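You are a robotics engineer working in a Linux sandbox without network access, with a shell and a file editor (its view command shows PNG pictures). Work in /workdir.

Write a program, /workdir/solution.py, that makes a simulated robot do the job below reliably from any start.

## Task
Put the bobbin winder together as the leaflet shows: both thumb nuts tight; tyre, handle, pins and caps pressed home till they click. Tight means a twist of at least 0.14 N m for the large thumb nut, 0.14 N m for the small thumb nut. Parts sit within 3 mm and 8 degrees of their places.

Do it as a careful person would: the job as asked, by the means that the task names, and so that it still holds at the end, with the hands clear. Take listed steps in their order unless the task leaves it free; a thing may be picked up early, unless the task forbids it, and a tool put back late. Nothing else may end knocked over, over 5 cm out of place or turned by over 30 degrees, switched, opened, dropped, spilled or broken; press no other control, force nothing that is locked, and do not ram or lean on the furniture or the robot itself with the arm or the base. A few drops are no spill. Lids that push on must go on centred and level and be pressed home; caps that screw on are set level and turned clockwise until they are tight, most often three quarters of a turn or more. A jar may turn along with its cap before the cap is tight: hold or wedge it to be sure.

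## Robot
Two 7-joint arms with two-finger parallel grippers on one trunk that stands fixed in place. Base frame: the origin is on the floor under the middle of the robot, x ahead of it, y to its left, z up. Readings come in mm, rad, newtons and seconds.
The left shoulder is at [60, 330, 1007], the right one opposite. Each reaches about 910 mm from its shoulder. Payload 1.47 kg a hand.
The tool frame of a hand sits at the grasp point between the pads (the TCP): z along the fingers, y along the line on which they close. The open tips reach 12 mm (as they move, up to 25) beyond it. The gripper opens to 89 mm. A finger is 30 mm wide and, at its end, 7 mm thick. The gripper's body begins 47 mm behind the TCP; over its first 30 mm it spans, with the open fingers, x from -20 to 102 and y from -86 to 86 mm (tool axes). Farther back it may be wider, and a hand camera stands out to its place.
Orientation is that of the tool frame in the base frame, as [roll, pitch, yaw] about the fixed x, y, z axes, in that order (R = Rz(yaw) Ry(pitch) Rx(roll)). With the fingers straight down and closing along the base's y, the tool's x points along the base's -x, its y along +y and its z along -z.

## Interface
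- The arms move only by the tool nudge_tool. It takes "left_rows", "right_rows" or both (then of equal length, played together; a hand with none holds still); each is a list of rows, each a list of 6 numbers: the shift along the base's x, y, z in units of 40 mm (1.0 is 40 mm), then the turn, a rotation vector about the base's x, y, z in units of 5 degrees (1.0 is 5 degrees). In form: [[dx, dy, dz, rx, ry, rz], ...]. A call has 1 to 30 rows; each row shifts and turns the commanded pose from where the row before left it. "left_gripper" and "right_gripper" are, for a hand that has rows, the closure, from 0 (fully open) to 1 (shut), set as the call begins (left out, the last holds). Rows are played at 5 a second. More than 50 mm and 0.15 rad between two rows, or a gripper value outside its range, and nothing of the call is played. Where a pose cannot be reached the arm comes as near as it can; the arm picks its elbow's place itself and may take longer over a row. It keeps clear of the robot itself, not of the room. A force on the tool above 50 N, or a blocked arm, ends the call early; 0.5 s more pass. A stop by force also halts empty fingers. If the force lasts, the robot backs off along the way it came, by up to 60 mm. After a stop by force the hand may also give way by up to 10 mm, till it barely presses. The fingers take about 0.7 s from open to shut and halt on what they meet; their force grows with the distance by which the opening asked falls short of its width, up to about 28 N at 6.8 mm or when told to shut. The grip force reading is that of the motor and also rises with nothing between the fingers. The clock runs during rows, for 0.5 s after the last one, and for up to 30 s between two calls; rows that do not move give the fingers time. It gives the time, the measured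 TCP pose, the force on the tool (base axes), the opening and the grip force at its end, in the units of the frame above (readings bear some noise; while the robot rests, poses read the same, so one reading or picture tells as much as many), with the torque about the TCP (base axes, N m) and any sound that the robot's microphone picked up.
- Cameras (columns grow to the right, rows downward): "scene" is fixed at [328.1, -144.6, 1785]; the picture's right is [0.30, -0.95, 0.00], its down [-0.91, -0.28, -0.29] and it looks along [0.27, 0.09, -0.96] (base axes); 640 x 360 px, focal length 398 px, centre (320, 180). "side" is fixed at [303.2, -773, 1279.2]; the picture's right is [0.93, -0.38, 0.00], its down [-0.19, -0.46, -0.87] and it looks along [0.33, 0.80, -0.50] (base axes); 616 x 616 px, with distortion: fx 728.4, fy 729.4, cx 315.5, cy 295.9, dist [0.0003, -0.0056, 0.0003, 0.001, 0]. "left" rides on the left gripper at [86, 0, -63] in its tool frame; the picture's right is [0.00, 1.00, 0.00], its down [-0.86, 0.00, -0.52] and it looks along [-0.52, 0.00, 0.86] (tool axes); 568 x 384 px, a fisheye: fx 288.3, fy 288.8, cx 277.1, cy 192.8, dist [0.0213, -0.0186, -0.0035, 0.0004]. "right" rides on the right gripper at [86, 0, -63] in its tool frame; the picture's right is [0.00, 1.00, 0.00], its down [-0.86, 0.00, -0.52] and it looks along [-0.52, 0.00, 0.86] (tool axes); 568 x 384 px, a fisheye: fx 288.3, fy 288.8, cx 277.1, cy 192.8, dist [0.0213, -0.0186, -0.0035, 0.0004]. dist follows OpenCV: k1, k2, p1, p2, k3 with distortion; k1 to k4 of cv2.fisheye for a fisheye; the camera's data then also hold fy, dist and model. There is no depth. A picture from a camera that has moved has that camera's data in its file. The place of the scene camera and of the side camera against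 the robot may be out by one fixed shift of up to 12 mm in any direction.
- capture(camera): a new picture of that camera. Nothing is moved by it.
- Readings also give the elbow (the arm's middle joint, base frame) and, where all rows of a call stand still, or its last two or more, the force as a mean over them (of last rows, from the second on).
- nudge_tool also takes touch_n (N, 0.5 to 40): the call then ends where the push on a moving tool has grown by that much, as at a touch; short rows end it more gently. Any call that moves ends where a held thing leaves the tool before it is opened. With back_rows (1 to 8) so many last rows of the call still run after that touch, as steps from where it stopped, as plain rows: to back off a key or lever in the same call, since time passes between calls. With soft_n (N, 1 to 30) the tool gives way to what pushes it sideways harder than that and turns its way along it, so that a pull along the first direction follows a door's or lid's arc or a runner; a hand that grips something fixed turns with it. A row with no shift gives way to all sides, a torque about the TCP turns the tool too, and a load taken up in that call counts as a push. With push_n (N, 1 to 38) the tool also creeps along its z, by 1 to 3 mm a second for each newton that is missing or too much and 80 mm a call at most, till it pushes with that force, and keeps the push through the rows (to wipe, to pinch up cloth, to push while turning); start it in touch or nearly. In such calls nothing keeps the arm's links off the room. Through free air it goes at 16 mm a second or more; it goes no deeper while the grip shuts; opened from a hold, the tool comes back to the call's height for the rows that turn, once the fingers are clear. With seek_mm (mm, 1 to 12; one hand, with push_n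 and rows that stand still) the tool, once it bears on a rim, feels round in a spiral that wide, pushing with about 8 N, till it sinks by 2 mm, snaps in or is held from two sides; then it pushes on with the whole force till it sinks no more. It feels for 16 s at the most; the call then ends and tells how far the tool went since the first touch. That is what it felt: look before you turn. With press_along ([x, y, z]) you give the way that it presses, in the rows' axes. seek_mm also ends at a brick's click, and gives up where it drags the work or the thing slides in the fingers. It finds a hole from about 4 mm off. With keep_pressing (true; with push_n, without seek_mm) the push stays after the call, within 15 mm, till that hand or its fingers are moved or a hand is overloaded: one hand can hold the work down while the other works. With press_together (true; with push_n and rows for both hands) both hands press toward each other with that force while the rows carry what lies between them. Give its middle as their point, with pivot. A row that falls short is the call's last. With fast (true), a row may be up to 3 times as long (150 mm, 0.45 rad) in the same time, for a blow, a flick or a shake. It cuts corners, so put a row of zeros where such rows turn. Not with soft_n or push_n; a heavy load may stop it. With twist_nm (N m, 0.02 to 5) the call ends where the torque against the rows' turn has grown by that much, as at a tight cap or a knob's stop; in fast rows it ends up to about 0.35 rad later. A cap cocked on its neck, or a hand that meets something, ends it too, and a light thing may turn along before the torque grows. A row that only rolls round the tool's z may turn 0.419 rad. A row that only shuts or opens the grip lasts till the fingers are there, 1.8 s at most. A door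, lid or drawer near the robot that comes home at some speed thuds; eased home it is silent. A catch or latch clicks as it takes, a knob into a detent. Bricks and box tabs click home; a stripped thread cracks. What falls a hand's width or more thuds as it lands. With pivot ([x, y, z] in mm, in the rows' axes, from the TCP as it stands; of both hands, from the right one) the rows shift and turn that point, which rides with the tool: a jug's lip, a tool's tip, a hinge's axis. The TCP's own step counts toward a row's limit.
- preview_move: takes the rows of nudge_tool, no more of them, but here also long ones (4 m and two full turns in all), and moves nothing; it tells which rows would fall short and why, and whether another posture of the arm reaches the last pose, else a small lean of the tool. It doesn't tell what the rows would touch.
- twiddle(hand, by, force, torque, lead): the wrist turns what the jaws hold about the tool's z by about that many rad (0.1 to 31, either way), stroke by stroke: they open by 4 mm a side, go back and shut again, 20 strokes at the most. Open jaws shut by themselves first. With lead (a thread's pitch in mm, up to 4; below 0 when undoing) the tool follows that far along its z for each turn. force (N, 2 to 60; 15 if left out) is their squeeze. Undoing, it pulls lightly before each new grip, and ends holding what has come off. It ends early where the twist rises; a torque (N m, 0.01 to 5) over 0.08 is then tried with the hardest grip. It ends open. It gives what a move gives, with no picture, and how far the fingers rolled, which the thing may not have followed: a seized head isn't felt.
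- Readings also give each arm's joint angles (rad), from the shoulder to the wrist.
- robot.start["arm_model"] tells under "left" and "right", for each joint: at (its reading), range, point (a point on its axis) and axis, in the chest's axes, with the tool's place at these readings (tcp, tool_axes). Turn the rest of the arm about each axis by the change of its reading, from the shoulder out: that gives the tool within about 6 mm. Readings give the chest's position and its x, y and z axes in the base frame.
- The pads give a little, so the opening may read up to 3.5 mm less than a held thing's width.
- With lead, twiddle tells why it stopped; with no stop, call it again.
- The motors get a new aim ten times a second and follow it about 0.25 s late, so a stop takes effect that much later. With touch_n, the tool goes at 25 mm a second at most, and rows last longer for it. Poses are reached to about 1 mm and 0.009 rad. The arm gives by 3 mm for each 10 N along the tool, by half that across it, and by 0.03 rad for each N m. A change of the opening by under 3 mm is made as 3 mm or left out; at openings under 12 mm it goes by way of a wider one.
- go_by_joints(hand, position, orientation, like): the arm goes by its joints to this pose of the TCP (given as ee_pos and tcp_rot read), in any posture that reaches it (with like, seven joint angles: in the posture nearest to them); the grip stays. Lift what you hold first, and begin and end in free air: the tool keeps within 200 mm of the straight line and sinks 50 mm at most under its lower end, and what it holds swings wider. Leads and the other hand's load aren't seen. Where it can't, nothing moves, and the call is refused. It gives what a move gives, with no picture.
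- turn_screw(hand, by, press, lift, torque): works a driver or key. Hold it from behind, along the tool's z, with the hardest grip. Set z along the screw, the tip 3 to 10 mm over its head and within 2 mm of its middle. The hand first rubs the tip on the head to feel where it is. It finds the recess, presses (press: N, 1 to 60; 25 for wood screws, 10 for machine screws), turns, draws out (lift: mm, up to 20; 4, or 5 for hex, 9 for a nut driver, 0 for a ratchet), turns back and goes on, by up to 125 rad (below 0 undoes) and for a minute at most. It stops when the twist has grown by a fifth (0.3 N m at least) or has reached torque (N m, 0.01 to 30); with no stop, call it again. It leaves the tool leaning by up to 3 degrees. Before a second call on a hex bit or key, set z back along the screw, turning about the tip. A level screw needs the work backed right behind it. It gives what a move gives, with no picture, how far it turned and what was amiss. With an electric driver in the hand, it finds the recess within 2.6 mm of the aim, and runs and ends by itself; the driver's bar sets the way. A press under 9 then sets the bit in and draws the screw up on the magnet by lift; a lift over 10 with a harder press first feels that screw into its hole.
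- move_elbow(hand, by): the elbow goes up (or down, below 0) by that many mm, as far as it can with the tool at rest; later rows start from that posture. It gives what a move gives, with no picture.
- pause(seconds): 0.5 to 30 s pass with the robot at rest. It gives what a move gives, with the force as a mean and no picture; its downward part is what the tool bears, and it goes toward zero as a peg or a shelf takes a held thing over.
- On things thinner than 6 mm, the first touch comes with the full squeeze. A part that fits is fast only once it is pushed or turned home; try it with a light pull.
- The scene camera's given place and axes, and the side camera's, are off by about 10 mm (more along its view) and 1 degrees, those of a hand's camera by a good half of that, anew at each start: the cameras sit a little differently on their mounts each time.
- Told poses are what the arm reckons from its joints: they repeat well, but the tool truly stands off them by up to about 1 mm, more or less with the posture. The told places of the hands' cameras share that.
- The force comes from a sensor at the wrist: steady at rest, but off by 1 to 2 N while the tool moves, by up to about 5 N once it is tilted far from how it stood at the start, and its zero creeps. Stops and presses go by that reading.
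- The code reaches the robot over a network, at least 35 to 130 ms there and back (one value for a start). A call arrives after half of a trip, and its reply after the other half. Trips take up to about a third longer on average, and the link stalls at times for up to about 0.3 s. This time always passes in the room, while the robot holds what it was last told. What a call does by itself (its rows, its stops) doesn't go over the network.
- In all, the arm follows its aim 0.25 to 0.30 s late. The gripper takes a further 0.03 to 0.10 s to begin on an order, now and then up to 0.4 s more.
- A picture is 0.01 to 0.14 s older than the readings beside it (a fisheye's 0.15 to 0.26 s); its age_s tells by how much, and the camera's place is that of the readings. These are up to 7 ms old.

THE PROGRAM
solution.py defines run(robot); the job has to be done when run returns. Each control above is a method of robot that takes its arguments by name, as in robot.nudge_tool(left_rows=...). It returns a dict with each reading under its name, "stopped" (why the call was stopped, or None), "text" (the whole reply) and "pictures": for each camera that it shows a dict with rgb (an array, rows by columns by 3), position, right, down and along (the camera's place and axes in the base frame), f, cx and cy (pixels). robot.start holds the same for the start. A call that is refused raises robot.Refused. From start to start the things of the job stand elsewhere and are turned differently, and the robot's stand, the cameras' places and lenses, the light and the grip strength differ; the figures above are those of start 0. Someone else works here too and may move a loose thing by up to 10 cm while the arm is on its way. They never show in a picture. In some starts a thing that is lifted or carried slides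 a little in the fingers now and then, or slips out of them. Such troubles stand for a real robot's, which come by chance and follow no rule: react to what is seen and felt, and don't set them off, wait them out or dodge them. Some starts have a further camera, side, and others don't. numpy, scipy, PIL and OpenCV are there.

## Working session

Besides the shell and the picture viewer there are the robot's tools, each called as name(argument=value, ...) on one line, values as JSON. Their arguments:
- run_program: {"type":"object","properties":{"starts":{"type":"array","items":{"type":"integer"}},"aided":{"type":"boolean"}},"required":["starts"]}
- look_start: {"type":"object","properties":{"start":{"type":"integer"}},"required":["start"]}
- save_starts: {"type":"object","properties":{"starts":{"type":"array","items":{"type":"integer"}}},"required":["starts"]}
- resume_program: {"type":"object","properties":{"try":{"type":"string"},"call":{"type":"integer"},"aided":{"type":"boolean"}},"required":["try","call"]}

Start 0 reads:
clock: 0.0
left_ee_pos: [429.8, 170.8, 1073.9]
left_tcp_rot: [3.142, 0.0, 3.14]
left_wrist_force: [0.0, 0.0, 0.0]
left_torque: [0.0, 0.0, 0.0]
left_gripper_width: 88.8
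left_grip_force: 0.0
left_joint angles: [0.688, -0.267, -0.241, 2.004, -0.065, 1.398, -2.677]
left_elbow: [45.8, 358.0, 1303.1]
right_ee_pos: [442.4, -135.2, 1005.9]
right_tcp_rot: [-3.141, 0.0, -3.141]
right_wrist_force: [0.0, 0.0, 0.0]
right_torque: [0.0, 0.0, 0.0]
right_gripper_width: 88.8
right_grip_force: 0.1
right_joint angles: [0.932, -0.175, -0.431, 2.098, -0.077, 1.203, -2.606]
right_elbow: [75.0, -346.1, 1304.0]
chest position: [-0.1, -0.0, 1007.0]
chest axes: [[1.0, 0.0, 0.0], [0.0, 1.0, 0.0], [0.0, 0.0, 1.0]]
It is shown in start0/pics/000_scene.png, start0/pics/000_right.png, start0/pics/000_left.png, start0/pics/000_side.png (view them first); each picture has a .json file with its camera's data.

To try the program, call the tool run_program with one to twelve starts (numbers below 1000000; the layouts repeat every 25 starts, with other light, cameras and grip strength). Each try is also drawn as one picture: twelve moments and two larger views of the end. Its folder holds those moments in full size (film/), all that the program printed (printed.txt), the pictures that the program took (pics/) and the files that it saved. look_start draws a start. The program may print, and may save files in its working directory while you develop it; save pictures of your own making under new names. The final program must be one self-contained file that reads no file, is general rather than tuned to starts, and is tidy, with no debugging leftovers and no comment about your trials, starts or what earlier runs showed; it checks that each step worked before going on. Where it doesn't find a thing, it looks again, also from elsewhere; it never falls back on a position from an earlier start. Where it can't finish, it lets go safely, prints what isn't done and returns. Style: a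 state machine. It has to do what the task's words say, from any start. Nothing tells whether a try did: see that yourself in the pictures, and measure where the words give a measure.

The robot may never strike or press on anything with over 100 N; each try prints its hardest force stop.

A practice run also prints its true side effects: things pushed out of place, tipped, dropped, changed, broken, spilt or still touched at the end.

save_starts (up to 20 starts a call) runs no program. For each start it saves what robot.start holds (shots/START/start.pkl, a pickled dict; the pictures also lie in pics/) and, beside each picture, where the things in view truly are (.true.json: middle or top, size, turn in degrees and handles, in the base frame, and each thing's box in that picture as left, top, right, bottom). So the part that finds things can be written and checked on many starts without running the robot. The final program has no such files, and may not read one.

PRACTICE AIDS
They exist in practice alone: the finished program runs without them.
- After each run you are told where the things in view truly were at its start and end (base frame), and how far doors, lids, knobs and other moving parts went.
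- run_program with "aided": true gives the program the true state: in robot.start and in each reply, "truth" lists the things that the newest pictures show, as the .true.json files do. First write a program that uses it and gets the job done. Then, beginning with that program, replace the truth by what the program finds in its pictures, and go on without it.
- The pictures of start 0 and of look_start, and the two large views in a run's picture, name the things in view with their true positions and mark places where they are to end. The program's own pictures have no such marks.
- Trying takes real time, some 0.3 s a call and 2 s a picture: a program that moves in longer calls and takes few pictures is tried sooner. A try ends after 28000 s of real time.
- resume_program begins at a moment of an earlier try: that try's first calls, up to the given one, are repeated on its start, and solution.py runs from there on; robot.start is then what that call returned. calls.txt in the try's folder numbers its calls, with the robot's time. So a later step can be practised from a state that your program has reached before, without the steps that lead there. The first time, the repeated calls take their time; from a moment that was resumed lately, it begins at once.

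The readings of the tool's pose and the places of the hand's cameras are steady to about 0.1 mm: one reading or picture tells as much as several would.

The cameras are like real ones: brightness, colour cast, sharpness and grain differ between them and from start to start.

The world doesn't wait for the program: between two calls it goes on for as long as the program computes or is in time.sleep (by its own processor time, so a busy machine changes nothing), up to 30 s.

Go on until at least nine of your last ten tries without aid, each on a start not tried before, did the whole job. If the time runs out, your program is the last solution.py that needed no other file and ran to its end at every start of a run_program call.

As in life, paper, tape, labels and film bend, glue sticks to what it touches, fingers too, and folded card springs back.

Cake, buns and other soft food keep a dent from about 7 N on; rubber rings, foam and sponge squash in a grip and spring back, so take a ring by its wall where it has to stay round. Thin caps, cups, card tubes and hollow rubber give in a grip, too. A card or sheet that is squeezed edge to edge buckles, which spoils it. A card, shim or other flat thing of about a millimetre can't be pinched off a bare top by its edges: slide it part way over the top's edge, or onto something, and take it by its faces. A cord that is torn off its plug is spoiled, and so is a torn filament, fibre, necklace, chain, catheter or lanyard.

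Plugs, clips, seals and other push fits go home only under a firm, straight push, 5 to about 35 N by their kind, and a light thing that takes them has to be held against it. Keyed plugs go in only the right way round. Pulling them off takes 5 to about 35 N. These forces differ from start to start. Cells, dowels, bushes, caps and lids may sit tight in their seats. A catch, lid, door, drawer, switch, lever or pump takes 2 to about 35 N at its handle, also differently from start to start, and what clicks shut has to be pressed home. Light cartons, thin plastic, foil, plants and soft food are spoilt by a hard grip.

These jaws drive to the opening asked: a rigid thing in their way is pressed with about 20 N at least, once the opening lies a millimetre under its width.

```bash
cd /workdir; ls -laR . | head -60; cat start0/pics/*.json | head -100; nproc; free -g; python3 -c "import cv2, scipy, numpy; print(cv2.__version__, scipy.__version__, numpy.__version__)"
```

```text
.:
total 16
drwxr-xr-x  4 agent agent 4096 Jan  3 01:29 .
drwxr-xr-x 22 root  root  4096 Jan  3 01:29 ..
drwxr-xr-x  2 agent agent 4096 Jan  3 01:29 pics
drwxr-xr-x  3 agent agent 4096 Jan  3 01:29 start0

./pics:
total 8
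drwxr-xr-x 2 agent agent 4096 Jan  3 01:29 .
drwxr-xr-x 4 agent agent 4096 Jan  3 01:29 ..

./start0:
total 12
drwxr-xr-x 3 agent agent 4096 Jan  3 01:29 .
drwxr-xr-x 4 agent agent 4096 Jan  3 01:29 ..
drwxr-xr-x 2 agent agent 4096 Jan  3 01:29 pics

./start0/pics:
total 1544
drwxr-xr-x 2 agent agent   4096 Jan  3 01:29 .
drwxr-xr-x 3 agent agent   4096 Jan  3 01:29 ..
-rw-r--r-- 1 agent agent    269 Jan  1  1970 000_left.json
-rw-r--r-- 1 agent agent 329491 Jan  1  1970 000_left.png
-rw-r--r-- 1 agent agent    272 Jan  1  1970 000_right.json
-rw-r--r-- 1 agent agent 313535 Jan  1  1970 000_right.png
-rw-r--r-- 1 agent agent    196 Jan  1  1970 000_scene.json
-rw-r--r-- 1 agent agent 359199 Jan  1  1970 000_scene.png
-rw-r--r-- 1 agent agent    273 Jan  1  1970 000_side.json
-rw-r--r-- 1 agent agent 545730 Jan  1  1970 000_side.png
{"position": [342.6, 169.9, 1137.5], "right": [0.0007, 1.0, 0.0009], "down": [0.8558, -0.001, 0.5174], "along": [0.5174, 0.0004, -0.8558], "f": 288.3, "cx": 277.1, "cy": 192.8, "fy": 288.8, "dist": [0.0213, -0.0186, -0.0035, 0.0004], "model": "fisheye", "age_s": 0.211}{"position": [357.0, -136.0, 1068.6], "right": [-0.0002, 1.0, 0.0005], "down": [0.8561, -0.0001, 0.5167], "along": [0.5167, 0.0006, -0.8561], "f": 288.3, "cx": 277.1, "cy": 192.8, "fy": 288.8, "dist": [0.0213, -0.0186, -0.0035, 0.0004], "model": "fisheye", "age_s": 0.186}{"position": [328.1, -144.6, 1785.0], "right": [0.2967, -0.955, 0.0], "down": [-0.9145, -0.2842, -0.2878], "along": [0.2749, 0.0854, -0.9577], "f": 397.8, "cx": 320.0, "cy": 180.0, "age_s": 0.021}{"position": [303.2, -773.0, 1279.2], "right": [0.9269, -0.3754, 0.0], "down": [-0.1863, -0.4599, -0.8682], "along": [0.326, 0.8047, -0.4962], "f": 728.4, "cx": 315.5, "cy": 295.9, "fy": 729.4, "dist": [0.0003, -0.0056,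 0.0003, 0.001, 0], "model": "radial", "age_s": 0.026}2
               total        used        free      shared  buff/cache   available
Mem:               3           0           3           0           0           3
Swap:              0           0           0
4.12.0 1.16.1 2.3.5
```

View /workdir/start0/pics/000_scene.png

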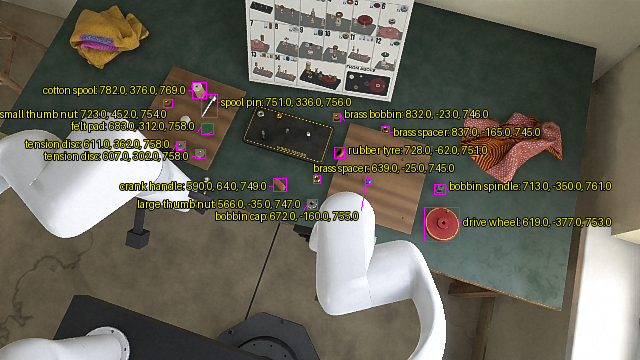

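View /workdir/start0/pics/000_right.png

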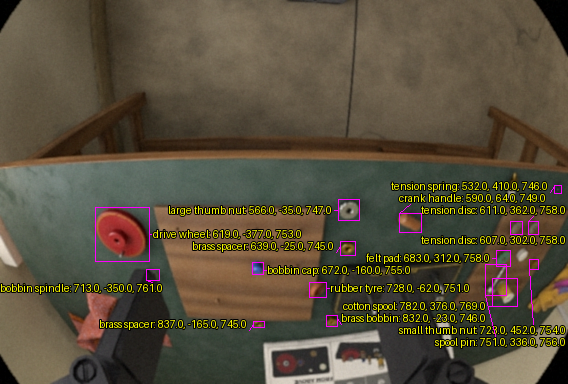

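View /workdir/start0/pics/000_left.png

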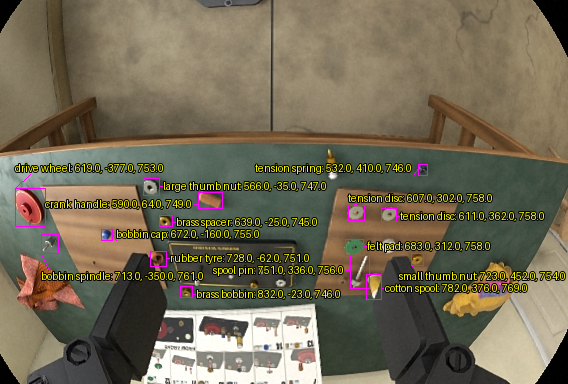

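View /workdir/start0/pics/000_side.png

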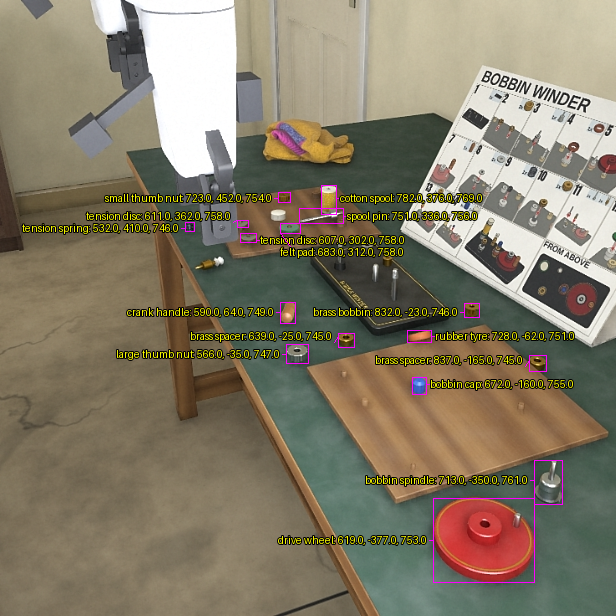

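save_starts(starts=[0,1,2,3,4,5,6,7,8,9,10,11])

```text
shots/0: start.pkl, pics/000_scene.true.json, pics/000_right.true.json, pics/000_left.true.json, pics/000_side.true.json
shots/1: start.pkl, pics/000_scene.true.json, pics/000_right.true.json, pics/000_left.true.json, pics/000_side.true.json
shots/2: start.pkl, pics/000_scene.true.json, pics/000_right.true.json, pics/000_left.true.json, pics/000_side.true.json
shots/3: start.pkl, pics/000_scene.true.json, pics/000_right.true.json, pics/000_left.true.json, pics/000_side.true.json
shots/4: start.pkl, pics/000_scene.true.json, pics/000_right.true.json, pics/000_left.true.json, pics/000_side.true.json
shots/5: start.pkl, pics/000_scene.true.json, pics/000_right.true.json, pics/000_left.true.json, pics/000_side.true.json
shots/6: start.pkl, pics/000_scene.true.json, pics/000_right.true.json, pics/000_left.true.json, pics/000_side.true.json
shots/7: start.pkl, pics/000_scene.true.json, pics/000_right.true.json, pics/000_left.true.json, pics/000_side.true.json
shots/8: start.pkl, pics/000_scene.true.json, pics/000_right.true.json, pics/000_left.true.json, pics/000_side.true.json
shots/9: start.pkl, pics/000_scene.true.json, pics/000_right.true.json, pics/000_left.true.json, pics/000_side.true.json
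shots/10: start.pkl, pics/000_scene.true.json, pics/000_right.true.json, pics/000_left.true.json, pics/000_side.true.json
shots/11: start.pkl, pics/000_scene.true.json, pics/000_right.true.json, pics/000_left.true.json, pics/000_side.true.json
```

```bash
cd /workdir; ls shots/0 shots/0/pics; python3 - <<'E'
import pickle, json
s=pickle.load(open('shots/0/start.pkl','rb'))
for k,v in s.items():
    if k=='pictures':
        for c,p in v.items(): print(c,{kk:(vv if kk!='rgb' else vv.shape) for kk,vv in p.items()})
    else: print(k,':',v)
for c in ['scene','side']:
    t=json.load(open(f'shots/0/pics/000_{c}.true.json'))
    print(c, type(t))
    if isinstance(t,dict):
        for k,v in t.items():
            if isinstance(v,list):
                for e in v: print('  ',e)
            else: print(k,v)
    else:
        for e in t: print('  ',e)
E
```

```text
shots/0:
pics
start.pkl

shots/0/pics:
000_left.json
000_left.png
000_left.true.json
000_right.json
000_right.png
000_right.true.json
000_scene.json
000_scene.png
000_scene.true.json
000_side.json
000_side.png
000_side.true.json
stopped : None
text : clock: 0.0
left_ee_pos: [429.8, 170.8, 1073.9]
left_tcp_rot: [3.142, 0.0, 3.14]
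left_wrist_force: [0.0, 0.0, 0.0]
left_torque: [0.0, 0.0, 0.0]
left_gripper_width: 88.8
left_grip_force: 0.0
left_joint angles: [0.688, -0.267, -0.241, 2.004, -0.065, 1.398, -2.677]
left_elbow: [45.8, 358.0, 1303.1]
right_ee_pos: [442.4, -135.2, 1005.9]
right_tcp_rot: [-3.141, 0.0, -3.141]
right_wrist_force: [0.0, 0.0, 0.0]
right_torque: [0.0, 0.0, 0.0]
right_gripper_width: 88.8
right_grip_force: 0.1
right_joint angles: [0.932, -0.175, -0.431, 2.098, -0.077, 1.203, -2.606]
right_elbow: [75.0, -346.1, 1304.0]
chest position: [-0.1, -0.0, 1007.0]
chest axes: [[1.0, 0.0, 0.0], [0.0, 1.0, 0.0], [0.0, 0.0, 1.0]]
clock : 0.0
left_ee_pos : [429.8, 170.8, 1073.9]
left_tcp_rot : [3.142, 0.0, 3.14]
left_wrist_force : [0.0, 0.0, 0.0]
left_torque : [0.0, 0.0, 0.0]
left_gripper_width : 88.8
left_grip_force : 0.0
left_joint angles : [0.688, -0.267, -0.241, 2.004, -0.065, 1.398, -2.677]
left_elbow : [45.8, 358.0, 1303.1]
right_ee_pos : [442.4, -135.2, 1005.9]
right_tcp_rot : [-3.141, 0.0, -3.141]
right_wrist_force : [0.0, 0.0, 0.0]
right_torque : [0.0, 0.0, 0.0]
right_gripper_width : 88.8
right_grip_force : 0.1
right_joint angles : [0.932, -0.175, -0.431, 2.098, -0.077, 1.203, -2.606]
right_elbow : [75.0, -346.1, 1304.0]
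chest position : [-0.1, -0.0, 1007.0]
chest axes : [[1.0, 0.0, 0.0], [0.0, 1.0, 0.0], [0.0, 0.0, 1.0]]
scene {'position': array([ 328.1, -144.6, 1785. ]), 'right': array([ 0.2967, -0.955 ,  0.    ]), 'down': array([-0.9145, -0.2842, -0.2878]), 'along': array([ 0.2749,  0.0854, -0.9577]), 'f': 397.8, 'cx': 320.0, 'cy': 180.0, 'age_s': 0.021, 'rgb': (360, 640, 3)}
right {'position': array([ 357. , -136. , 1068.6]), 'right': array([-2.e-04,  1.e+00,  5.e-04]), 'down': array([ 8.561e-01, -1.000e-04,  5.167e-01]), 'along': array([ 5.167e-01,  6.000e-04, -8.561e-01]), 'f': 288.3, 'cx': 277.1, 'cy': 192.8, 'fy': 288.8, 'dist': array([ 0.0213, -0.0186, -0.0035,  0.0004]), 'model': 'fisheye', 'age_s': 0.186, 'rgb': (384, 568, 3)}
left {'position': array([ 342.6,  169.9, 1137.5]), 'right': array([7.e-04, 1.e+00, 9.e-04]), 'down': array([ 0.8558, -0.001 ,  0.5174]), 'along': array([ 5.174e-01,  4.000e-04, -8.558e-01]), 'f': 288.3, 'cx': 277.1, 'cy': 192.8, 'fy': 288.8, 'dist': array([ 0.0213, -0.0186, -0.0035,  0.0004]), 'model': 'fisheye', 'age_s': 0.211, 'rgb': (384, 568, 3)}
side {'position': array([ 303.2, -773. , 1279.2]), 'right': array([ 0.9269, -0.3754,  0.    ]), 'down': array([-0.1863, -0.4599, -0.8682]), 'along': array([ 0.326 ,  0.8047, -0.4962]), 'f': 728.4, 'cx': 315.5, 'cy': 295.9, 'fy': 729.4, 'dist': array([ 0.0003, -0.0056,  0.0003,  0.001 ,  0.    ]), 'model': 'radial', 'age_s': 0.026, 'rgb': (616, 616, 3)}
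arm_model : {'left': {'at': [0.68783, -0.26738, -0.24138, 2.00277, -0.06493, 1.39853, -2.67699], 'range': [[-3.05433, 3.05433], [-2.02458, 2.05949], [-3.05433, 3.05433], [-0.05236, 3.15905], [-3.05433, 3.05433], [-1.65806, 3.10669], [-3.05433, 3.05433]], 'point': [[60.0, 330.0, 0.0], [60.0, 330.0, 0.0], [0.2, 379.1, 282.6], [46.1, 357.6, 296.1], [361.7, 204.6, 313.7], [361.7, 204.6, 313.7], [429.7, 170.5, 216.8]], 'axis': [[0.0, 0.0, -1.0], [0.6349, 0.7726, 0.0], [0.2041, -0.1677, -0.9645], [0.4383, 0.8966, -0.0632], [-0.8804, 0.4424, 0.1709], [0.4492, 0.8935, 0.0008], [-0.0009, -0.0005, 1.0]], 'slides': [False, False, False, False, False, False, False], 'tcp': [429.8, 170.6, 67.0], 'tool_axes': [[-1.0, 0.0013, -0.0008], [0.0013, 1.0, 0.0005], [0.0009, 0.0005, -1.0]]}, 'right': {'at': [0.93201, -0.17436, -0.43057, 2.09876, -0.07749, 1.20236, -2.60647], 'range': [[-3.05433, 3.05433], [-2.02458, 2.05949], [-3.05433, 3.05433], [-0.05236, 3.15905], [-3.05433, 3.05433], [-1.65806, 3.10669], [-3.05433, 3.05433]], 'point': [[60.0, -330.0, 0.0], [60.0, -330.0, 0.0], [29.7, -370.8, 288.6], [75.3, -346.1, 296.8], [377.2, -174.2, 245.6], [377.2, -174.2, 245.6], [442.5, -135.4, 148.6]], 'axis': [[0.0, 0.0, 1.0], [-0.8028, 0.5963, 0.0], [-0.1034, -0.1392, 0.9849], [-0.4844, 0.8718, 0.0724], [0.8025, 0.4758, -0.36], [-0.5099, 0.8602, 0.0002], [0.0, 0.0003, -1.0]], 'slides': [False, False, False, False, False, False, False], 'tcp': [442.5, -135.3, -1.2], 'tool_axes': [[-1.0, 0.0001, 0.0], [0.0001, 1.0, 0.0003], [0.0, 0.0003, -1.0]]}}
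scene <class 'dict'>
time_s 0.0
   {'name': 'brass spacer', 'centre': [837.0, -165.0, 745.0], 'size': [20.0, 19.0, 10.0], 'yaw': 104.0, 'tilt': 0, 'foot_top_z': [740.0, 750.0], 'box': [381, 126, 389, 133]}
   {'name': 'brass spacer', 'centre': [639.0, -25.0, 745.0], 'size': [20.0, 19.0, 10.0], 'yaw': 78.0, 'tilt': 0, 'foot_top_z': [740.0, 750.0], 'box': [313, 175, 320, 183]}
   {'name': 'bobbin spindle', 'centre': [713.0, -350.0, 761.0], 'size': [26.0, 25.0, 43.0], 'yaw': -34.0, 'tilt': 0, 'foot_top_z': [740.0, 783.0], 'box': [434, 184, 445, 194]}
   {'name': 'brass bobbin', 'centre': [832.0, -23.0, 746.0], 'size': [20.0, 19.0, 12.0], 'yaw': -97.0, 'tilt': 0, 'foot_top_z': [740.0, 752.0], 'box': [333, 113, 340, 121]}
   {'name': 'drive wheel', 'centre': [619.0, -377.0, 753.0], 'size': [90.0, 90.0, 26.0], 'yaw': -7.0, 'tilt': 0, 'foot_top_z': [740.0, 766.0], 'box': [424, 207, 459, 241]}
   {'name': 'tension disc', 'centre': [607.0, 302.0, 758.0], 'size': [26.0, 25.0, 5.0], 'yaw': -94.0, 'tilt': 0, 'foot_top_z': [756.0, 761.0], 'box': [195, 149, 205, 158]}
   {'name': 'tension disc', 'centre': [611.0, 362.0, 758.0], 'size': [26.0, 25.0, 5.0], 'yaw': -94.0, 'tilt': 0, 'foot_top_z': [756.0, 761.0], 'box': [176, 141, 185, 150]}
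   {'name': 'tension spring', 'centre': [532.0, 410.0, 746.0], 'size': [14.0, 13.0, 12.0], 'yaw': -57.0, 'tilt': 0, 'foot_top_z': [740.0, 752.0]}
   {'name': 'felt pad', 'centre': [683.0, 312.0, 758.0], 'size': [34.0, 32.0, 4.0], 'yaw': -94.0, 'tilt': 0, 'foot_top_z': [756.0, 760.0], 'box': [201, 123, 213, 134]}
   {'name': 'cotton spool', 'centre': [782.0, 376.0, 769.0], 'size': [28.0, 27.0, 43.0], 'yaw': -94.0, 'tilt': 0, 'foot_top_z': [748.0, 791.0], 'box': [192, 82, 206, 98]}
   {'name': 'rubber tyre', 'centre': [728.0, -62.0, 751.0], 'size': [30.0, 29.0, 9.0], 'yaw': 151.0, 'tilt': 34, 'foot_top_z': [736.0, 766.0], 'box': [334, 147, 344, 158]}
   {'name': 'bobbin cap', 'centre': [672.0, -160.0, 755.0], 'size': [16.0, 16.0, 15.0], 'yaw': -90.0, 'tilt': 0, 'foot_top_z': [748.0, 763.0], 'box': [365, 178, 371, 184]}
   {'name': 'large thumb nut', 'centre': [566.0, -35.0, 747.0], 'size': [26.0, 25.0, 14.0], 'yaw': -174.0, 'tilt': 0, 'foot_top_z': [740.0, 754.0], 'box': [307, 199, 317, 209]}
   {'name': 'crank handle', 'centre': [590.0, 64.0, 749.0], 'size': [18.0, 18.0, 36.0], 'yaw': 62.0, 'tilt': 88, 'foot_top_z': [739.0, 758.0], 'box': [273, 178, 286, 191]}
   {'name': 'small thumb nut', 'centre': [723.0, 452.0, 754.0], 'size': [22.0, 21.0, 13.0], 'yaw': -116.0, 'tilt': 0, 'foot_top_z': [748.0, 761.0], 'box': [163, 99, 172, 107]}
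   {'name': 'spool pin', 'centre': [751.0, 336.0, 756.0], 'size': [22.0, 22.0, 79.0], 'yaw': 168.0, 'tilt': 98, 'foot_top_z': [740.0, 773.0], 'box': [201, 94, 217, 117]}
side <class 'dict'>
time_s 0.0
   {'name': 'brass spacer', 'centre': [837.0, -165.0, 745.0], 'size': [20.0, 19.0, 10.0], 'yaw': 104.0, 'tilt': 0, 'foot_top_z': [740.0, 750.0], 'box': [529, 355, 546, 371]}
   {'name': 'brass spacer', 'centre': [639.0, -25.0, 745.0], 'size': [20.0, 19.0, 10.0], 'yaw': 78.0, 'tilt': 0, 'foot_top_z': [740.0, 750.0], 'box': [338, 333, 354, 347]}
   {'name': 'bobbin spindle', 'centre': [713.0, -350.0, 761.0], 'size': [26.0, 25.0, 43.0], 'yaw': -34.0, 'tilt': 0, 'foot_top_z': [740.0, 783.0], 'box': [534, 460, 562, 504]}
   {'name': 'brass bobbin', 'centre': [832.0, -23.0, 746.0], 'size': [20.0, 19.0, 12.0], 'yaw': -97.0, 'tilt': 0, 'foot_top_z': [740.0, 752.0], 'box': [464, 303, 479, 317]}
   {'name': 'drive wheel', 'centre': [619.0, -377.0, 753.0], 'size': [90.0, 90.0, 26.0], 'yaw': -7.0, 'tilt': 0, 'foot_top_z': [740.0, 766.0], 'box': [433, 498, 534, 582]}
   {'name': 'tension disc', 'centre': [607.0, 302.0, 758.0], 'size': [26.0, 25.0, 5.0], 'yaw': -94.0, 'tilt': 0, 'foot_top_z': [756.0, 761.0], 'box': [240, 233, 256, 242]}
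   {'name': 'tension disc', 'centre': [611.0, 362.0, 758.0], 'size': [26.0, 25.0, 5.0], 'yaw': -94.0, 'tilt': 0, 'foot_top_z': [756.0, 761.0], 'box': [237, 220, 248, 227]}
   {'name': 'tension spring', 'centre': [532.0, 410.0, 746.0], 'size': [14.0, 13.0, 12.0], 'yaw': -57.0, 'tilt': 0, 'foot_top_z': [740.0, 752.0], 'box': [185, 222, 194, 231]}
   {'name': 'felt pad', 'centre': [683.0, 312.0, 758.0], 'size': [34.0, 32.0, 4.0], 'yaw': -94.0, 'tilt': 0, 'foot_top_z': [756.0, 760.0], 'box': [280, 223, 300, 233]}
   {'name': 'cotton spool', 'centre': [782.0, 376.0, 769.0], 'size': [28.0, 27.0, 43.0], 'yaw': -94.0, 'tilt': 0, 'foot_top_z': [748.0, 791.0], 'box': [321, 185, 336, 214]}
   {'name': 'rubber tyre', 'centre': [728.0, -62.0, 751.0], 'size': [30.0, 29.0, 9.0], 'yaw': 151.0, 'tilt': 34, 'foot_top_z': [736.0, 766.0], 'box': [407, 330, 431, 342]}
   {'name': 'bobbin cap', 'centre': [672.0, -160.0, 755.0], 'size': [16.0, 16.0, 15.0], 'yaw': -90.0, 'tilt': 0, 'foot_top_z': [748.0, 763.0], 'box': [412, 377, 426, 394]}
   {'name': 'large thumb nut', 'centre': [566.0, -35.0, 747.0], 'size': [26.0, 25.0, 14.0], 'yaw': -174.0, 'tilt': 0, 'foot_top_z': [740.0, 754.0], 'box': [286, 344, 308, 363]}
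   {'name': 'crank handle', 'centre': [590.0, 64.0, 749.0], 'size': [18.0, 18.0, 36.0], 'yaw': 62.0, 'tilt': 88, 'foot_top_z': [739.0, 758.0], 'box': [280, 302, 295, 323]}
   {'name': 'small thumb nut', 'centre': [723.0, 452.0, 754.0], 'size': [22.0, 21.0, 13.0], 'yaw': -116.0, 'tilt': 0, 'foot_top_z': [748.0, 761.0], 'box': [278, 192, 290, 202]}
   {'name': 'spool pin', 'centre': [751.0, 336.0, 756.0], 'size': [22.0, 22.0, 79.0], 'yaw': 168.0, 'tilt': 98, 'foot_top_z': [740.0, 773.0], 'box': [299, 208, 343, 223]}
```

```bash
cd /workdir; python3 - <<'E'
from PIL import Image
import json
ims=[Image.open(f'shots/{i}/pics/000_scene.png') for i in range(12)]
for k in range(2):
    W=Image.new('RGB',(1280,1080))
    for i in range(6): W.paste(ims[k*6+i],((i%2)*640,(i//2)*360))
    W.save(f'/tmp/scenes{k}.png')
im=Image.open('shots/0/pics/000_side.png').crop((390,50,616,350)).resize((226*5,300*5),Image.LANCZOS); im.save('/tmp/leaf.png')
for i in range(12):
    allp={}
    for c in ['scene','side','left','right']:
        t=json.load(open(f'shots/{i}/pics/000_{c}.true.json'))
        for k,v in t.items():
            if isinstance(v,list):
                for e in v: allp[(e['name'],tuple(e['centre']))]=e
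    print('start',i, list(t.keys()))
    for k,e in sorted(allp.items()): print('   ',e['name'],e['centre'],e['size'],e['yaw'],e['tilt'],e['foot_top_z'],{a:b for a,b in e.items() if a not in('name','centre','size','yaw','tilt','foot_top_z','box')} or '')
E
```

```text
start 0 ['time_s', 'things']
    bobbin cap [672.0, -160.0, 755.0] [16.0, 16.0, 15.0] -90.0 0 [748.0, 763.0] 
    bobbin spindle [713.0, -350.0, 761.0] [26.0, 25.0, 43.0] -34.0 0 [740.0, 783.0] 
    brass bobbin [832.0, -23.0, 746.0] [20.0, 19.0, 12.0] -97.0 0 [740.0, 752.0] 
    brass spacer [639.0, -25.0, 745.0] [20.0, 19.0, 10.0] 78.0 0 [740.0, 750.0] 
    brass spacer [837.0, -165.0, 745.0] [20.0, 19.0, 10.0] 104.0 0 [740.0, 750.0] 
    cotton spool [782.0, 376.0, 769.0] [28.0, 27.0, 43.0] -94.0 0 [748.0, 791.0] 
    crank handle [590.0, 64.0, 749.0] [18.0, 18.0, 36.0] 62.0 88 [739.0, 758.0] 
    drive wheel [619.0, -377.0, 753.0] [90.0, 90.0, 26.0] -7.0 0 [740.0, 766.0] 
    felt pad [683.0, 312.0, 758.0] [34.0, 32.0, 4.0] -94.0 0 [756.0, 760.0] 
    large thumb nut [566.0, -35.0, 747.0] [26.0, 25.0, 14.0] -174.0 0 [740.0, 754.0] 
    rubber tyre [728.0, -62.0, 751.0] [30.0, 29.0, 9.0] 151.0 34 [736.0, 766.0] 
    small thumb nut [723.0, 452.0, 754.0] [22.0, 21.0, 13.0] -116.0 0 [748.0, 761.0] 
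    spool pin [751.0, 336.0, 756.0] [22.0, 22.0, 79.0] 168.0 98 [740.0, 773.0] 
    tension disc [607.0, 302.0, 758.0] [26.0, 25.0, 5.0] -94.0 0 [756.0, 761.0] 
    tension disc [611.0, 362.0, 758.0] [26.0, 25.0, 5.0] -94.0 0 [756.0, 761.0] 
    tension spring [532.0, 410.0, 746.0] [14.0, 13.0, 12.0] -57.0 0 [740.0, 752.0] 
start 1 ['time_s', 'things']
    bobbin cap [668.0, -270.0, 755.0] [16.0, 16.0, 15.0] -88.0 0 [748.0, 763.0] 
    bobbin spindle [589.0, 28.0, 761.0] [26.0, 25.0, 43.0] 120.0 0 [740.0, 783.0] 
    brass bobbin [624.0, -390.0, 754.0] [20.0, 19.0, 12.0] -103.0 0 [748.0, 760.0] 
    brass spacer [760.0, -270.0, 753.0] [20.0, 19.0, 10.0] 30.0 0 [748.0, 758.0] 
    brass spacer [775.0, -224.0, 753.0] [20.0, 19.0, 10.0] 119.0 0 [748.0, 758.0] 
    cotton spool [779.0, 259.0, 769.0] [28.0, 27.0, 43.0] -92.0 0 [748.0, 791.0] 
    crank handle [811.0, -182.0, 756.0] [18.0, 18.0, 36.0] -12.0 87 [744.0, 768.0] 
    drive wheel [759.0, -408.0, 761.0] [90.0, 90.0, 26.0] -166.0 0 [748.0, 774.0] 
    felt pad [682.0, 192.0, 758.0] [34.0, 32.0, 4.0] -91.0 0 [756.0, 760.0] 
    large thumb nut [570.0, -235.0, 755.0] [26.0, 25.0, 14.0] 62.0 0 [748.0, 762.0] 
    rubber tyre [627.0, -98.0, 744.0] [30.0, 29.0, 9.0] 155.0 0 [740.0, 749.0] 
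    small thumb nut [736.0, 429.0, 746.0] [22.0, 21.0, 13.0] 125.0 0 [740.0, 753.0] 
    spool pin [728.0, 171.0, 756.0] [22.0, 22.0, 79.0] 59.0 98 [737.0, 775.0] 
    tension disc [607.0, 179.0, 758.0] [26.0, 25.0, 5.0] -92.0 0 [756.0, 761.0] 
    tension disc [608.0, 239.0, 758.0] [26.0, 25.0, 5.0] -92.0 0 [756.0, 761.0] 
    tension spring [688.0, 337.0, 754.0] [14.0, 13.0, 12.0] -14.0 0 [748.0, 760.0] 
start 2 ['time_s', 'things']
    bobbin cap [672.0, -260.0, 755.0] [16.0, 16.0, 15.0] -90.0 0 [748.0, 763.0] 
    bobbin spindle [587.0, -441.0, 749.0] [26.0, 25.0, 43.0] 12.0 100 [728.0, 771.0] 
    brass bobbin [532.0, -241.0, 746.0] [20.0, 19.0, 12.0] 19.0 0 [740.0, 752.0] 
    brass spacer [563.0, 43.0, 745.0] [20.0, 19.0, 10.0] -168.0 0 [740.0, 750.0] 
    brass spacer [640.0, -291.0, 753.0] [20.0, 19.0, 10.0] -76.0 0 [748.0, 758.0] 
    cotton spool [775.0, 273.0, 769.0] [28.0, 27.0, 43.0] -91.0 0 [748.0, 791.0] 
    crank handle [816.0, 11.0, 748.0] [18.0, 18.0, 36.0] 89.0 88 [737.0, 760.0] 
    drive wheel [806.0, -366.0, 761.0] [90.0, 90.0, 26.0] 86.0 0 [748.0, 774.0] 
    felt pad [679.0, 203.0, 758.0] [34.0, 32.0, 4.0] -91.0 0 [756.0, 760.0] 
    large thumb nut [720.0, -249.0, 755.0] [26.0, 25.0, 14.0] 149.0 0 [748.0, 762.0] 
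    rubber tyre [682.0, -439.0, 744.0] [30.0, 29.0, 9.0] -17.0 0 [740.0, 749.0] 
    small thumb nut [768.0, 221.0, 754.0] [22.0, 21.0, 13.0] 33.0 0 [748.0, 761.0] 
    spool pin [529.0, 270.0, 748.0] [22.0, 22.0, 79.0] -133.0 98 [729.0, 767.0] 
    tension disc [604.0, 189.0, 758.0] [26.0, 25.0, 5.0] -91.0 0 [756.0, 761.0] 
    tension disc [605.0, 249.0, 758.0] [26.0, 25.0, 5.0] -91.0 0 [756.0, 761.0] 
    tension spring [662.0, 471.0, 746.0] [14.0, 13.0, 12.0] 168.0 0 [740.0, 752.0] 
start 3 ['time_s', 'things']
    bobbin cap [672.0, -160.0, 755.0] [16.0, 16.0, 15.0] -90.0 0 [748.0, 763.0] 
    bobbin spindle [623.0, 108.0, 761.0] [26.0, 25.0, 43.0] -121.0 0 [740.0, 783.0] 
    brass bobbin [595.0, -350.0, 746.0] [20.0, 19.0, 12.0] 106.0 0 [740.0, 752.0] 
    brass spacer [613.0, -12.0, 745.0] [20.0, 19.0, 10.0] 63.0 0 [740.0, 750.0] 
    brass spacer [830.0, 112.0, 745.0] [20.0, 19.0, 10.0] 41.0 0 [740.0, 750.0] 
    cotton spool [765.0, 379.0, 769.0] [28.0, 27.0, 43.0] -88.0 0 [748.0, 791.0] 
    crank handle [609.0, 60.0, 748.0] [18.0, 18.0, 36.0] -99.0 88 [737.0, 760.0] 
    drive wheel [720.0, -304.0, 761.0] [90.0, 90.0, 26.0] -159.0 0 [748.0, 774.0] 
    felt pad [672.0, 306.0, 758.0] [34.0, 32.0, 4.0] -88.0 0 [756.0, 760.0] 
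    large thumb nut [679.0, -394.0, 747.0] [26.0, 25.0, 14.0] -112.0 0 [740.0, 754.0] 
    rubber tyre [522.0, -288.0, 744.0] [30.0, 29.0, 9.0] -13.0 0 [740.0, 749.0] 
    small thumb nut [634.0, 544.0, 746.0] [22.0, 21.0, 13.0] -7.0 0 [740.0, 753.0] 
    spool pin [781.0, 250.0, 751.0] [22.0, 22.0, 79.0] -29.0 90 [740.0, 762.0] 
    tension disc [596.0, 349.0, 758.0] [26.0, 25.0, 5.0] -88.0 0 [756.0, 761.0] 
    tension disc [597.0, 289.0, 758.0] [26.0, 25.0, 5.0] -88.0 0 [756.0, 761.0] 
    tension spring [747.0, 322.0, 754.0] [14.0, 13.0, 12.0] 114.0 0 [748.0, 760.0] 
start 4 ['time_s', 'things']
    bobbin cap [672.0, -260.0, 755.0] [16.0, 16.0, 15.0] -90.0 0 [748.0, 763.0] 
    bobbin spindle [564.0, -132.0, 761.0] [26.0, 25.0, 43.0] -35.0 0 [740.0, 783.0] 
    brass bobbin [584.0, -469.0, 746.0] [20.0, 19.0, 12.0] -96.0 0 [740.0, 752.0] 
    brass spacer [525.0, -239.0, 745.0] [20.0, 19.0, 10.0] 9.0 0 [740.0, 750.0] 
    brass spacer [698.0, -404.0, 753.0] [20.0, 19.0, 10.0] -134.0 0 [748.0, 758.0] 
    cotton spool [772.0, 265.0, 769.0] [28.0, 27.0, 43.0] -90.0 0 [748.0, 791.0] 
    crank handle [697.0, -202.0, 757.0] [18.0, 18.0, 36.0] 128.0 88 [747.0, 766.0] 
    drive wheel [803.0, -390.0, 761.0] [90.0, 90.0, 26.0] 39.0 0 [748.0, 774.0] 
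    felt pad [677.0, 195.0, 758.0] [34.0, 32.0, 4.0] -90.0 0 [756.0, 760.0] 
    large thumb nut [619.0, -261.0, 755.0] [26.0, 25.0, 14.0] 143.0 0 [748.0, 762.0] 
    rubber tyre [559.0, -389.0, 749.0] [30.0, 29.0, 9.0] 59.0 24 [737.0, 762.0] 
    small thumb nut [722.0, 190.0, 754.0] [22.0, 21.0, 13.0] -62.0 0 [748.0, 761.0] 
    spool pin [624.0, 457.0, 748.0] [22.0, 22.0, 79.0] 9.0 98 [729.0, 767.0] 
    tension disc [602.0, 180.0, 758.0] [26.0, 25.0, 5.0] -90.0 0 [756.0, 761.0] 
    tension disc [602.0, 240.0, 758.0] [26.0, 25.0, 5.0] -90.0 0 [756.0, 761.0] 
    tension spring [532.0, 229.0, 746.0] [14.0, 13.0, 12.0] 179.0 0 [740.0, 752.0] 
start 5 ['time_s', 'things']
    bobbin cap [672.0, -260.0, 755.0] [16.0, 16.0, 15.0] -90.0 0 [748.0, 763.0] 
    bobbin spindle [817.0, -268.0, 769.0] [26.0, 25.0, 43.0] 51.0 0 [748.0, 791.0] 
    brass bobbin [725.0, -150.0, 750.0] [20.0, 19.0, 12.0] -177.0 90 [736.0, 764.0] 
    brass spacer [547.0, -117.0, 745.0] [20.0, 19.0, 10.0] 172.0 0 [740.0, 750.0] 
    brass spacer [607.0, -64.0, 745.0] [20.0, 19.0, 10.0] -110.0 0 [740.0, 750.0] 
    cotton spool [772.0, 265.0, 769.0] [28.0, 27.0, 43.0] -90.0 0 [748.0, 791.0] 
    crank handle [527.0, -176.0, 748.0] [18.0, 18.0, 36.0] 101.0 88 [737.0, 760.0] 
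    drive wheel [690.0, -374.0, 761.0] [90.0, 90.0, 26.0] -180.0 0 [748.0, 774.0] 
    felt pad [677.0, 195.0, 758.0] [34.0, 32.0, 4.0] -90.0 0 [756.0, 760.0] 
    large thumb nut [616.0, -282.0, 755.0] [26.0, 25.0, 14.0] 61.0 0 [748.0, 762.0] 
    rubber tyre [624.0, -501.0, 744.0] [30.0, 29.0, 9.0] 56.0 0 [740.0, 749.0] 
    small thumb nut [836.0, 348.0, 749.0] [22.0, 21.0, 13.0] -16.0 33 [736.0, 763.0] 
    spool pin [811.0, 445.0, 748.0] [22.0, 22.0, 79.0] -55.0 98 [729.0, 767.0] 
    tension disc [602.0, 180.0, 758.0] [26.0, 25.0, 5.0] -90.0 0 [756.0, 761.0] 
    tension disc [602.0, 240.0, 758.0] [26.0, 25.0, 5.0] -90.0 0 [756.0, 761.0] 
    tension spring [540.0, 16.0, 746.0] [14.0, 13.0, 12.0] 156.0 0 [740.0, 752.0] 
start 6 ['time_s', 'things']
    bobbin cap [672.0, -260.0, 755.0] [16.0, 16.0, 15.0] -90.0 0 [748.0, 763.0] 
    bobbin spindle [812.0, -171.0, 769.0] [26.0, 25.0, 43.0] -128.0 0 [748.0, 791.0] 
    brass bobbin [519.0, -251.0, 746.0] [20.0, 19.0, 12.0] -41.0 0 [740.0, 752.0] 
    brass spacer [630.0, -84.0, 745.0] [20.0, 19.0, 10.0] 11.0 0 [740.0, 750.0] 
    brass spacer [642.0, -225.0, 753.0] [20.0, 19.0, 10.0] -70.0 0 [748.0, 758.0] 
    cotton spool [772.0, 278.0, 769.0] [28.0, 27.0, 43.0] -99.0 0 [748.0, 791.0] 
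    crank handle [512.0, -42.0, 749.0] [18.0, 18.0, 36.0] -148.0 88 [739.0, 758.0] 
    drive wheel [682.0, -397.0, 761.0] [90.0, 90.0, 26.0] 88.0 0 [748.0, 774.0] 
    felt pad [667.0, 223.0, 758.0] [34.0, 32.0, 4.0] -99.0 0 [756.0, 760.0] 
    large thumb nut [530.0, -327.0, 747.0] [26.0, 25.0, 14.0] -151.0 0 [740.0, 754.0] 
    rubber tyre [541.0, -120.0, 744.0] [30.0, 29.0, 9.0] 132.0 0 [740.0, 749.0] 
    small thumb nut [514.0, 403.0, 746.0] [22.0, 21.0, 13.0] -68.0 0 [740.0, 753.0] 
    spool pin [833.0, 402.0, 751.0] [22.0, 22.0, 79.0] 139.0 90 [740.0, 762.0] 
    tension disc [591.0, 220.0, 758.0] [26.0, 25.0, 5.0] -99.0 0 [756.0, 761.0] 
    tension disc [600.0, 279.0, 758.0] [26.0, 25.0, 5.0] -99.0 0 [756.0, 761.0] 
    tension spring [600.0, 38.0, 746.0] [14.0, 13.0, 12.0] 35.0 0 [740.0, 752.0] 
start 7 ['time_s', 'things']
    bobbin cap [672.0, -260.0, 755.0] [16.0, 16.0, 15.0] -90.0 0 [748.0, 763.0] 
    bobbin spindle [716.0, -194.0, 769.0] [26.0, 25.0, 43.0] -26.0 0 [748.0, 791.0] 
    brass bobbin [656.0, -311.0, 754.0] [20.0, 19.0, 12.0] -99.0 0 [748.0, 760.0] 
    brass spacer [556.0, -286.0, 749.0] [20.0, 19.0, 10.0] 98.0 25 [740.0, 757.0] 
    brass spacer [595.0, 93.0, 745.0] [20.0, 19.0, 10.0] 100.0 0 [740.0, 750.0] 
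    cotton spool [781.0, 280.0, 769.0] [28.0, 27.0, 43.0] -86.0 0 [748.0, 791.0] 
    crank handle [643.0, -80.0, 748.0] [18.0, 18.0, 36.0] -161.0 88 [737.0, 760.0] 
    drive wheel [806.0, -367.0, 761.0] [90.0, 90.0, 26.0] 153.0 0 [748.0, 774.0] 
    felt pad [692.0, 203.0, 758.0] [34.0, 32.0, 4.0] -86.0 0 [756.0, 760.0] 
    large thumb nut [617.0, -205.0, 755.0] [26.0, 25.0, 14.0] 68.0 0 [748.0, 762.0] 
    rubber tyre [586.0, -92.0, 744.0] [30.0, 29.0, 9.0] -153.0 0 [740.0, 749.0] 
    small thumb nut [758.0, 408.0, 749.0] [22.0, 21.0, 13.0] 40.0 39 [735.0, 764.0] 
    spool pin [593.0, 371.0, 754.0] [22.0, 22.0, 79.0] 32.0 103 [733.0, 776.0] 
    tension disc [613.0, 242.0, 758.0] [26.0, 25.0, 5.0] -86.0 0 [756.0, 761.0] 
    tension disc [618.0, 182.0, 758.0] [26.0, 25.0, 5.0] -86.0 0 [756.0, 761.0] 
    tension spring [740.0, 324.0, 754.0] [14.0, 13.0, 12.0] 16.0 0 [748.0, 760.0] 
start 8 ['time_s', 'things']
    bobbin cap [622.0, -210.0, 755.0] [16.0, 16.0, 15.0] -90.0 0 [748.0, 763.0] 
    bobbin spindle [502.0, -20.0, 761.0] [26.0, 25.0, 43.0] 81.0 0 [740.0, 783.0] 
    brass bobbin [524.0, -78.0, 746.0] [20.0, 19.0, 12.0] -6.0 0 [740.0, 752.0] 
    brass spacer [632.0, -347.0, 753.0] [20.0, 19.0, 10.0] 30.0 0 [748.0, 758.0] 
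    brass spacer [636.0, -169.0, 753.0] [20.0, 19.0, 10.0] 37.0 0 [748.0, 758.0] 
    cotton spool [722.0, 315.0, 769.0] [28.0, 27.0, 43.0] -90.0 0 [748.0, 791.0] 
    crank handle [740.0, -213.0, 756.0] [18.0, 18.0, 36.0] -137.0 88 [745.0, 768.0] 
    drive wheel [500.0, -325.0, 759.0] [90.0, 90.0, 26.0] -134.0 8 [738.0, 780.0] 
    felt pad [627.0, 245.0, 758.0] [34.0, 32.0, 4.0] -90.0 0 [756.0, 760.0] 
    large thumb nut [535.0, -146.0, 755.0] [26.0, 25.0, 14.0] -84.0 0 [748.0, 762.0] 
    rubber tyre [806.0, -201.0, 744.0] [30.0, 29.0, 9.0] -2.0 0 [740.0, 749.0] 
    small thumb nut [686.0, 198.0, 754.0] [22.0, 21.0, 13.0] -146.0 0 [748.0, 761.0] 
    spool pin [846.0, 313.0, 748.0] [22.0, 22.0, 79.0] -160.0 98 [729.0, 767.0] 
    tension disc [552.0, 230.0, 758.0] [26.0, 25.0, 5.0] -90.0 0 [756.0, 761.0] 
    tension disc [552.0, 290.0, 758.0] [26.0, 25.0, 5.0] -90.0 0 [756.0, 761.0] 
    tension spring [565.0, 384.0, 754.0] [14.0, 13.0, 12.0] -84.0 0 [748.0, 760.0] 
start 9 ['time_s', 'things']
    bobbin cap [672.0, -160.0, 755.0] [16.0, 16.0, 15.0] -90.0 0 [748.0, 763.0] 
    bobbin spindle [539.0, -156.0, 761.0] [26.0, 25.0, 43.0] -140.0 0 [740.0, 783.0] 
    brass bobbin [840.0, -24.0, 746.0] [20.0, 19.0, 12.0] -95.0 0 [740.0, 752.0] 
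    brass spacer [659.0, -327.0, 745.0] [20.0, 19.0, 10.0] 76.0 0 [740.0, 750.0] 
    brass spacer [681.0, -288.0, 753.0] [20.0, 19.0, 10.0] -97.0 0 [748.0, 758.0] 
    cotton spool [764.0, 355.0, 769.0] [28.0, 27.0, 43.0] -94.0 0 [748.0, 791.0] 
    crank handle [715.0, -94.0, 756.0] [18.0, 18.0, 36.0] -66.0 88 [745.0, 768.0] 
    drive wheel [844.0, -205.0, 759.0] [90.0, 90.0, 26.0] -121.0 8 [738.0, 780.0] 
    felt pad [664.0, 292.0, 758.0] [34.0, 32.0, 4.0] -94.0 0 [756.0, 760.0] 
    large thumb nut [558.0, -36.0, 747.0] [26.0, 25.0, 14.0] -155.0 0 [740.0, 754.0] 
    rubber tyre [722.0, -238.0, 752.0] [30.0, 29.0, 9.0] -121.0 0 [748.0, 757.0] 
    small thumb nut [796.0, 284.0, 754.0] [22.0, 21.0, 13.0] 109.0 0 [748.0, 761.0] 
    spool pin [709.0, 299.0, 756.0] [22.0, 22.0, 79.0] -90.0 98 [740.0, 773.0] 
    tension disc [589.0, 282.0, 758.0] [26.0, 25.0, 5.0] -94.0 0 [756.0, 761.0] 
    tension disc [593.0, 341.0, 758.0] [26.0, 25.0, 5.0] -94.0 0 [756.0, 761.0] 
    tension spring [643.0, 517.0, 746.0] [14.0, 13.0, 12.0] -153.0 0 [740.0, 752.0] 
start 10 ['time_s', 'things']
    bobbin cap [672.0, -310.0, 755.0] [16.0, 16.0, 15.0] -90.0 0 [748.0, 763.0] 
    bobbin spindle [565.0, -177.0, 761.0] [26.0, 25.0, 43.0] 48.0 0 [740.0, 783.0] 
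    brass bobbin [587.0, -519.0, 746.0] [20.0, 19.0, 12.0] -142.0 0 [740.0, 752.0] 
    brass spacer [535.0, 44.0, 745.0] [20.0, 19.0, 10.0] -27.0 0 [740.0, 750.0] 
    brass spacer [625.0, 29.0, 745.0] [20.0, 19.0, 10.0] 18.0 0 [740.0, 750.0] 
    cotton spool [772.0, 215.0, 769.0] [28.0, 27.0, 43.0] -90.0 0 [748.0, 791.0] 
    crank handle [543.0, -251.0, 748.0] [18.0, 18.0, 36.0] -85.0 88 [737.0, 760.0] 
    drive wheel [755.0, -452.0, 761.0] [90.0, 90.0, 26.0] -71.0 0 [748.0, 774.0] 
    felt pad [677.0, 145.0, 758.0] [34.0, 32.0, 4.0] -90.0 0 [756.0, 760.0] 
    large thumb nut [509.0, -183.0, 747.0] [26.0, 25.0, 14.0] -134.0 0 [740.0, 754.0] 
    rubber tyre [560.0, -341.0, 750.0] [30.0, 29.0, 9.0] -108.0 25 [738.0, 761.0] 
    small thumb nut [685.0, 413.0, 746.0] [22.0, 21.0, 13.0] -82.0 0 [740.0, 753.0] 
    spool pin [579.0, -86.0, 748.0] [22.0, 22.0, 79.0] -161.0 98 [729.0, 767.0] 
    tension disc [602.0, 130.0, 758.0] [26.0, 25.0, 5.0] -90.0 0 [756.0, 761.0] 
    tension disc [602.0, 190.0, 758.0] [26.0, 25.0, 5.0] -90.0 0 [756.0, 761.0] 
    tension spring [532.0, 157.0, 746.0] [14.0, 13.0, 12.0] -176.0 0 [740.0, 752.0] 
start 11 ['time_s', 'things']
    bobbin cap [675.0, -169.0, 755.0] [16.0, 16.0, 15.0] -94.0 0 [748.0, 763.0] 
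    bobbin spindle [590.0, 200.0, 761.0] [26.0, 25.0, 43.0] -124.0 0 [740.0, 783.0] 
    brass bobbin [629.0, -318.0, 750.0] [20.0, 19.0, 12.0] -1.0 35 [740.0, 761.0] 
    brass spacer [558.0, 18.0, 745.0] [20.0, 19.0, 10.0] -83.0 0 [740.0, 750.0] 
    brass spacer [591.0, 67.0, 745.0] [20.0, 19.0, 10.0] 83.0 0 [740.0, 750.0] 
    cotton spool [777.0, 362.0, 769.0] [28.0, 27.0, 43.0] -90.0 0 [748.0, 791.0] 
    crank handle [861.0, -207.0, 749.0] [18.0, 18.0, 36.0] 144.0 88 [736.0, 762.0] 
    drive wheel [829.0, -317.0, 760.0] [90.0, 90.0, 26.0] 91.0 9 [739.0, 780.0] 
    felt pad [683.0, 291.0, 758.0] [34.0, 32.0, 4.0] -90.0 0 [756.0, 760.0] 
    large thumb nut [516.0, -307.0, 747.0] [26.0, 25.0, 14.0] -173.0 0 [740.0, 754.0] 
    rubber tyre [729.0, -290.0, 752.0] [30.0, 29.0, 9.0] 175.0 0 [748.0, 757.0] 
    small thumb nut [556.0, 566.0, 746.0] [22.0, 21.0, 13.0] -95.0 0 [740.0, 753.0] 
    spool pin [555.0, 303.0, 753.0] [22.0, 22.0, 79.0] -113.0 106 [729.0, 777.0] 
    tension disc [608.0, 276.0, 758.0] [26.0, 25.0, 5.0] -90.0 0 [756.0, 761.0] 
    tension disc [608.0, 336.0, 758.0] [26.0, 25.0, 5.0] -90.0 0 [756.0, 761.0] 
    tension spring [648.0, 93.0, 746.0] [14.0, 13.0, 12.0] 133.0 0 [740.0, 752.0] 
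```

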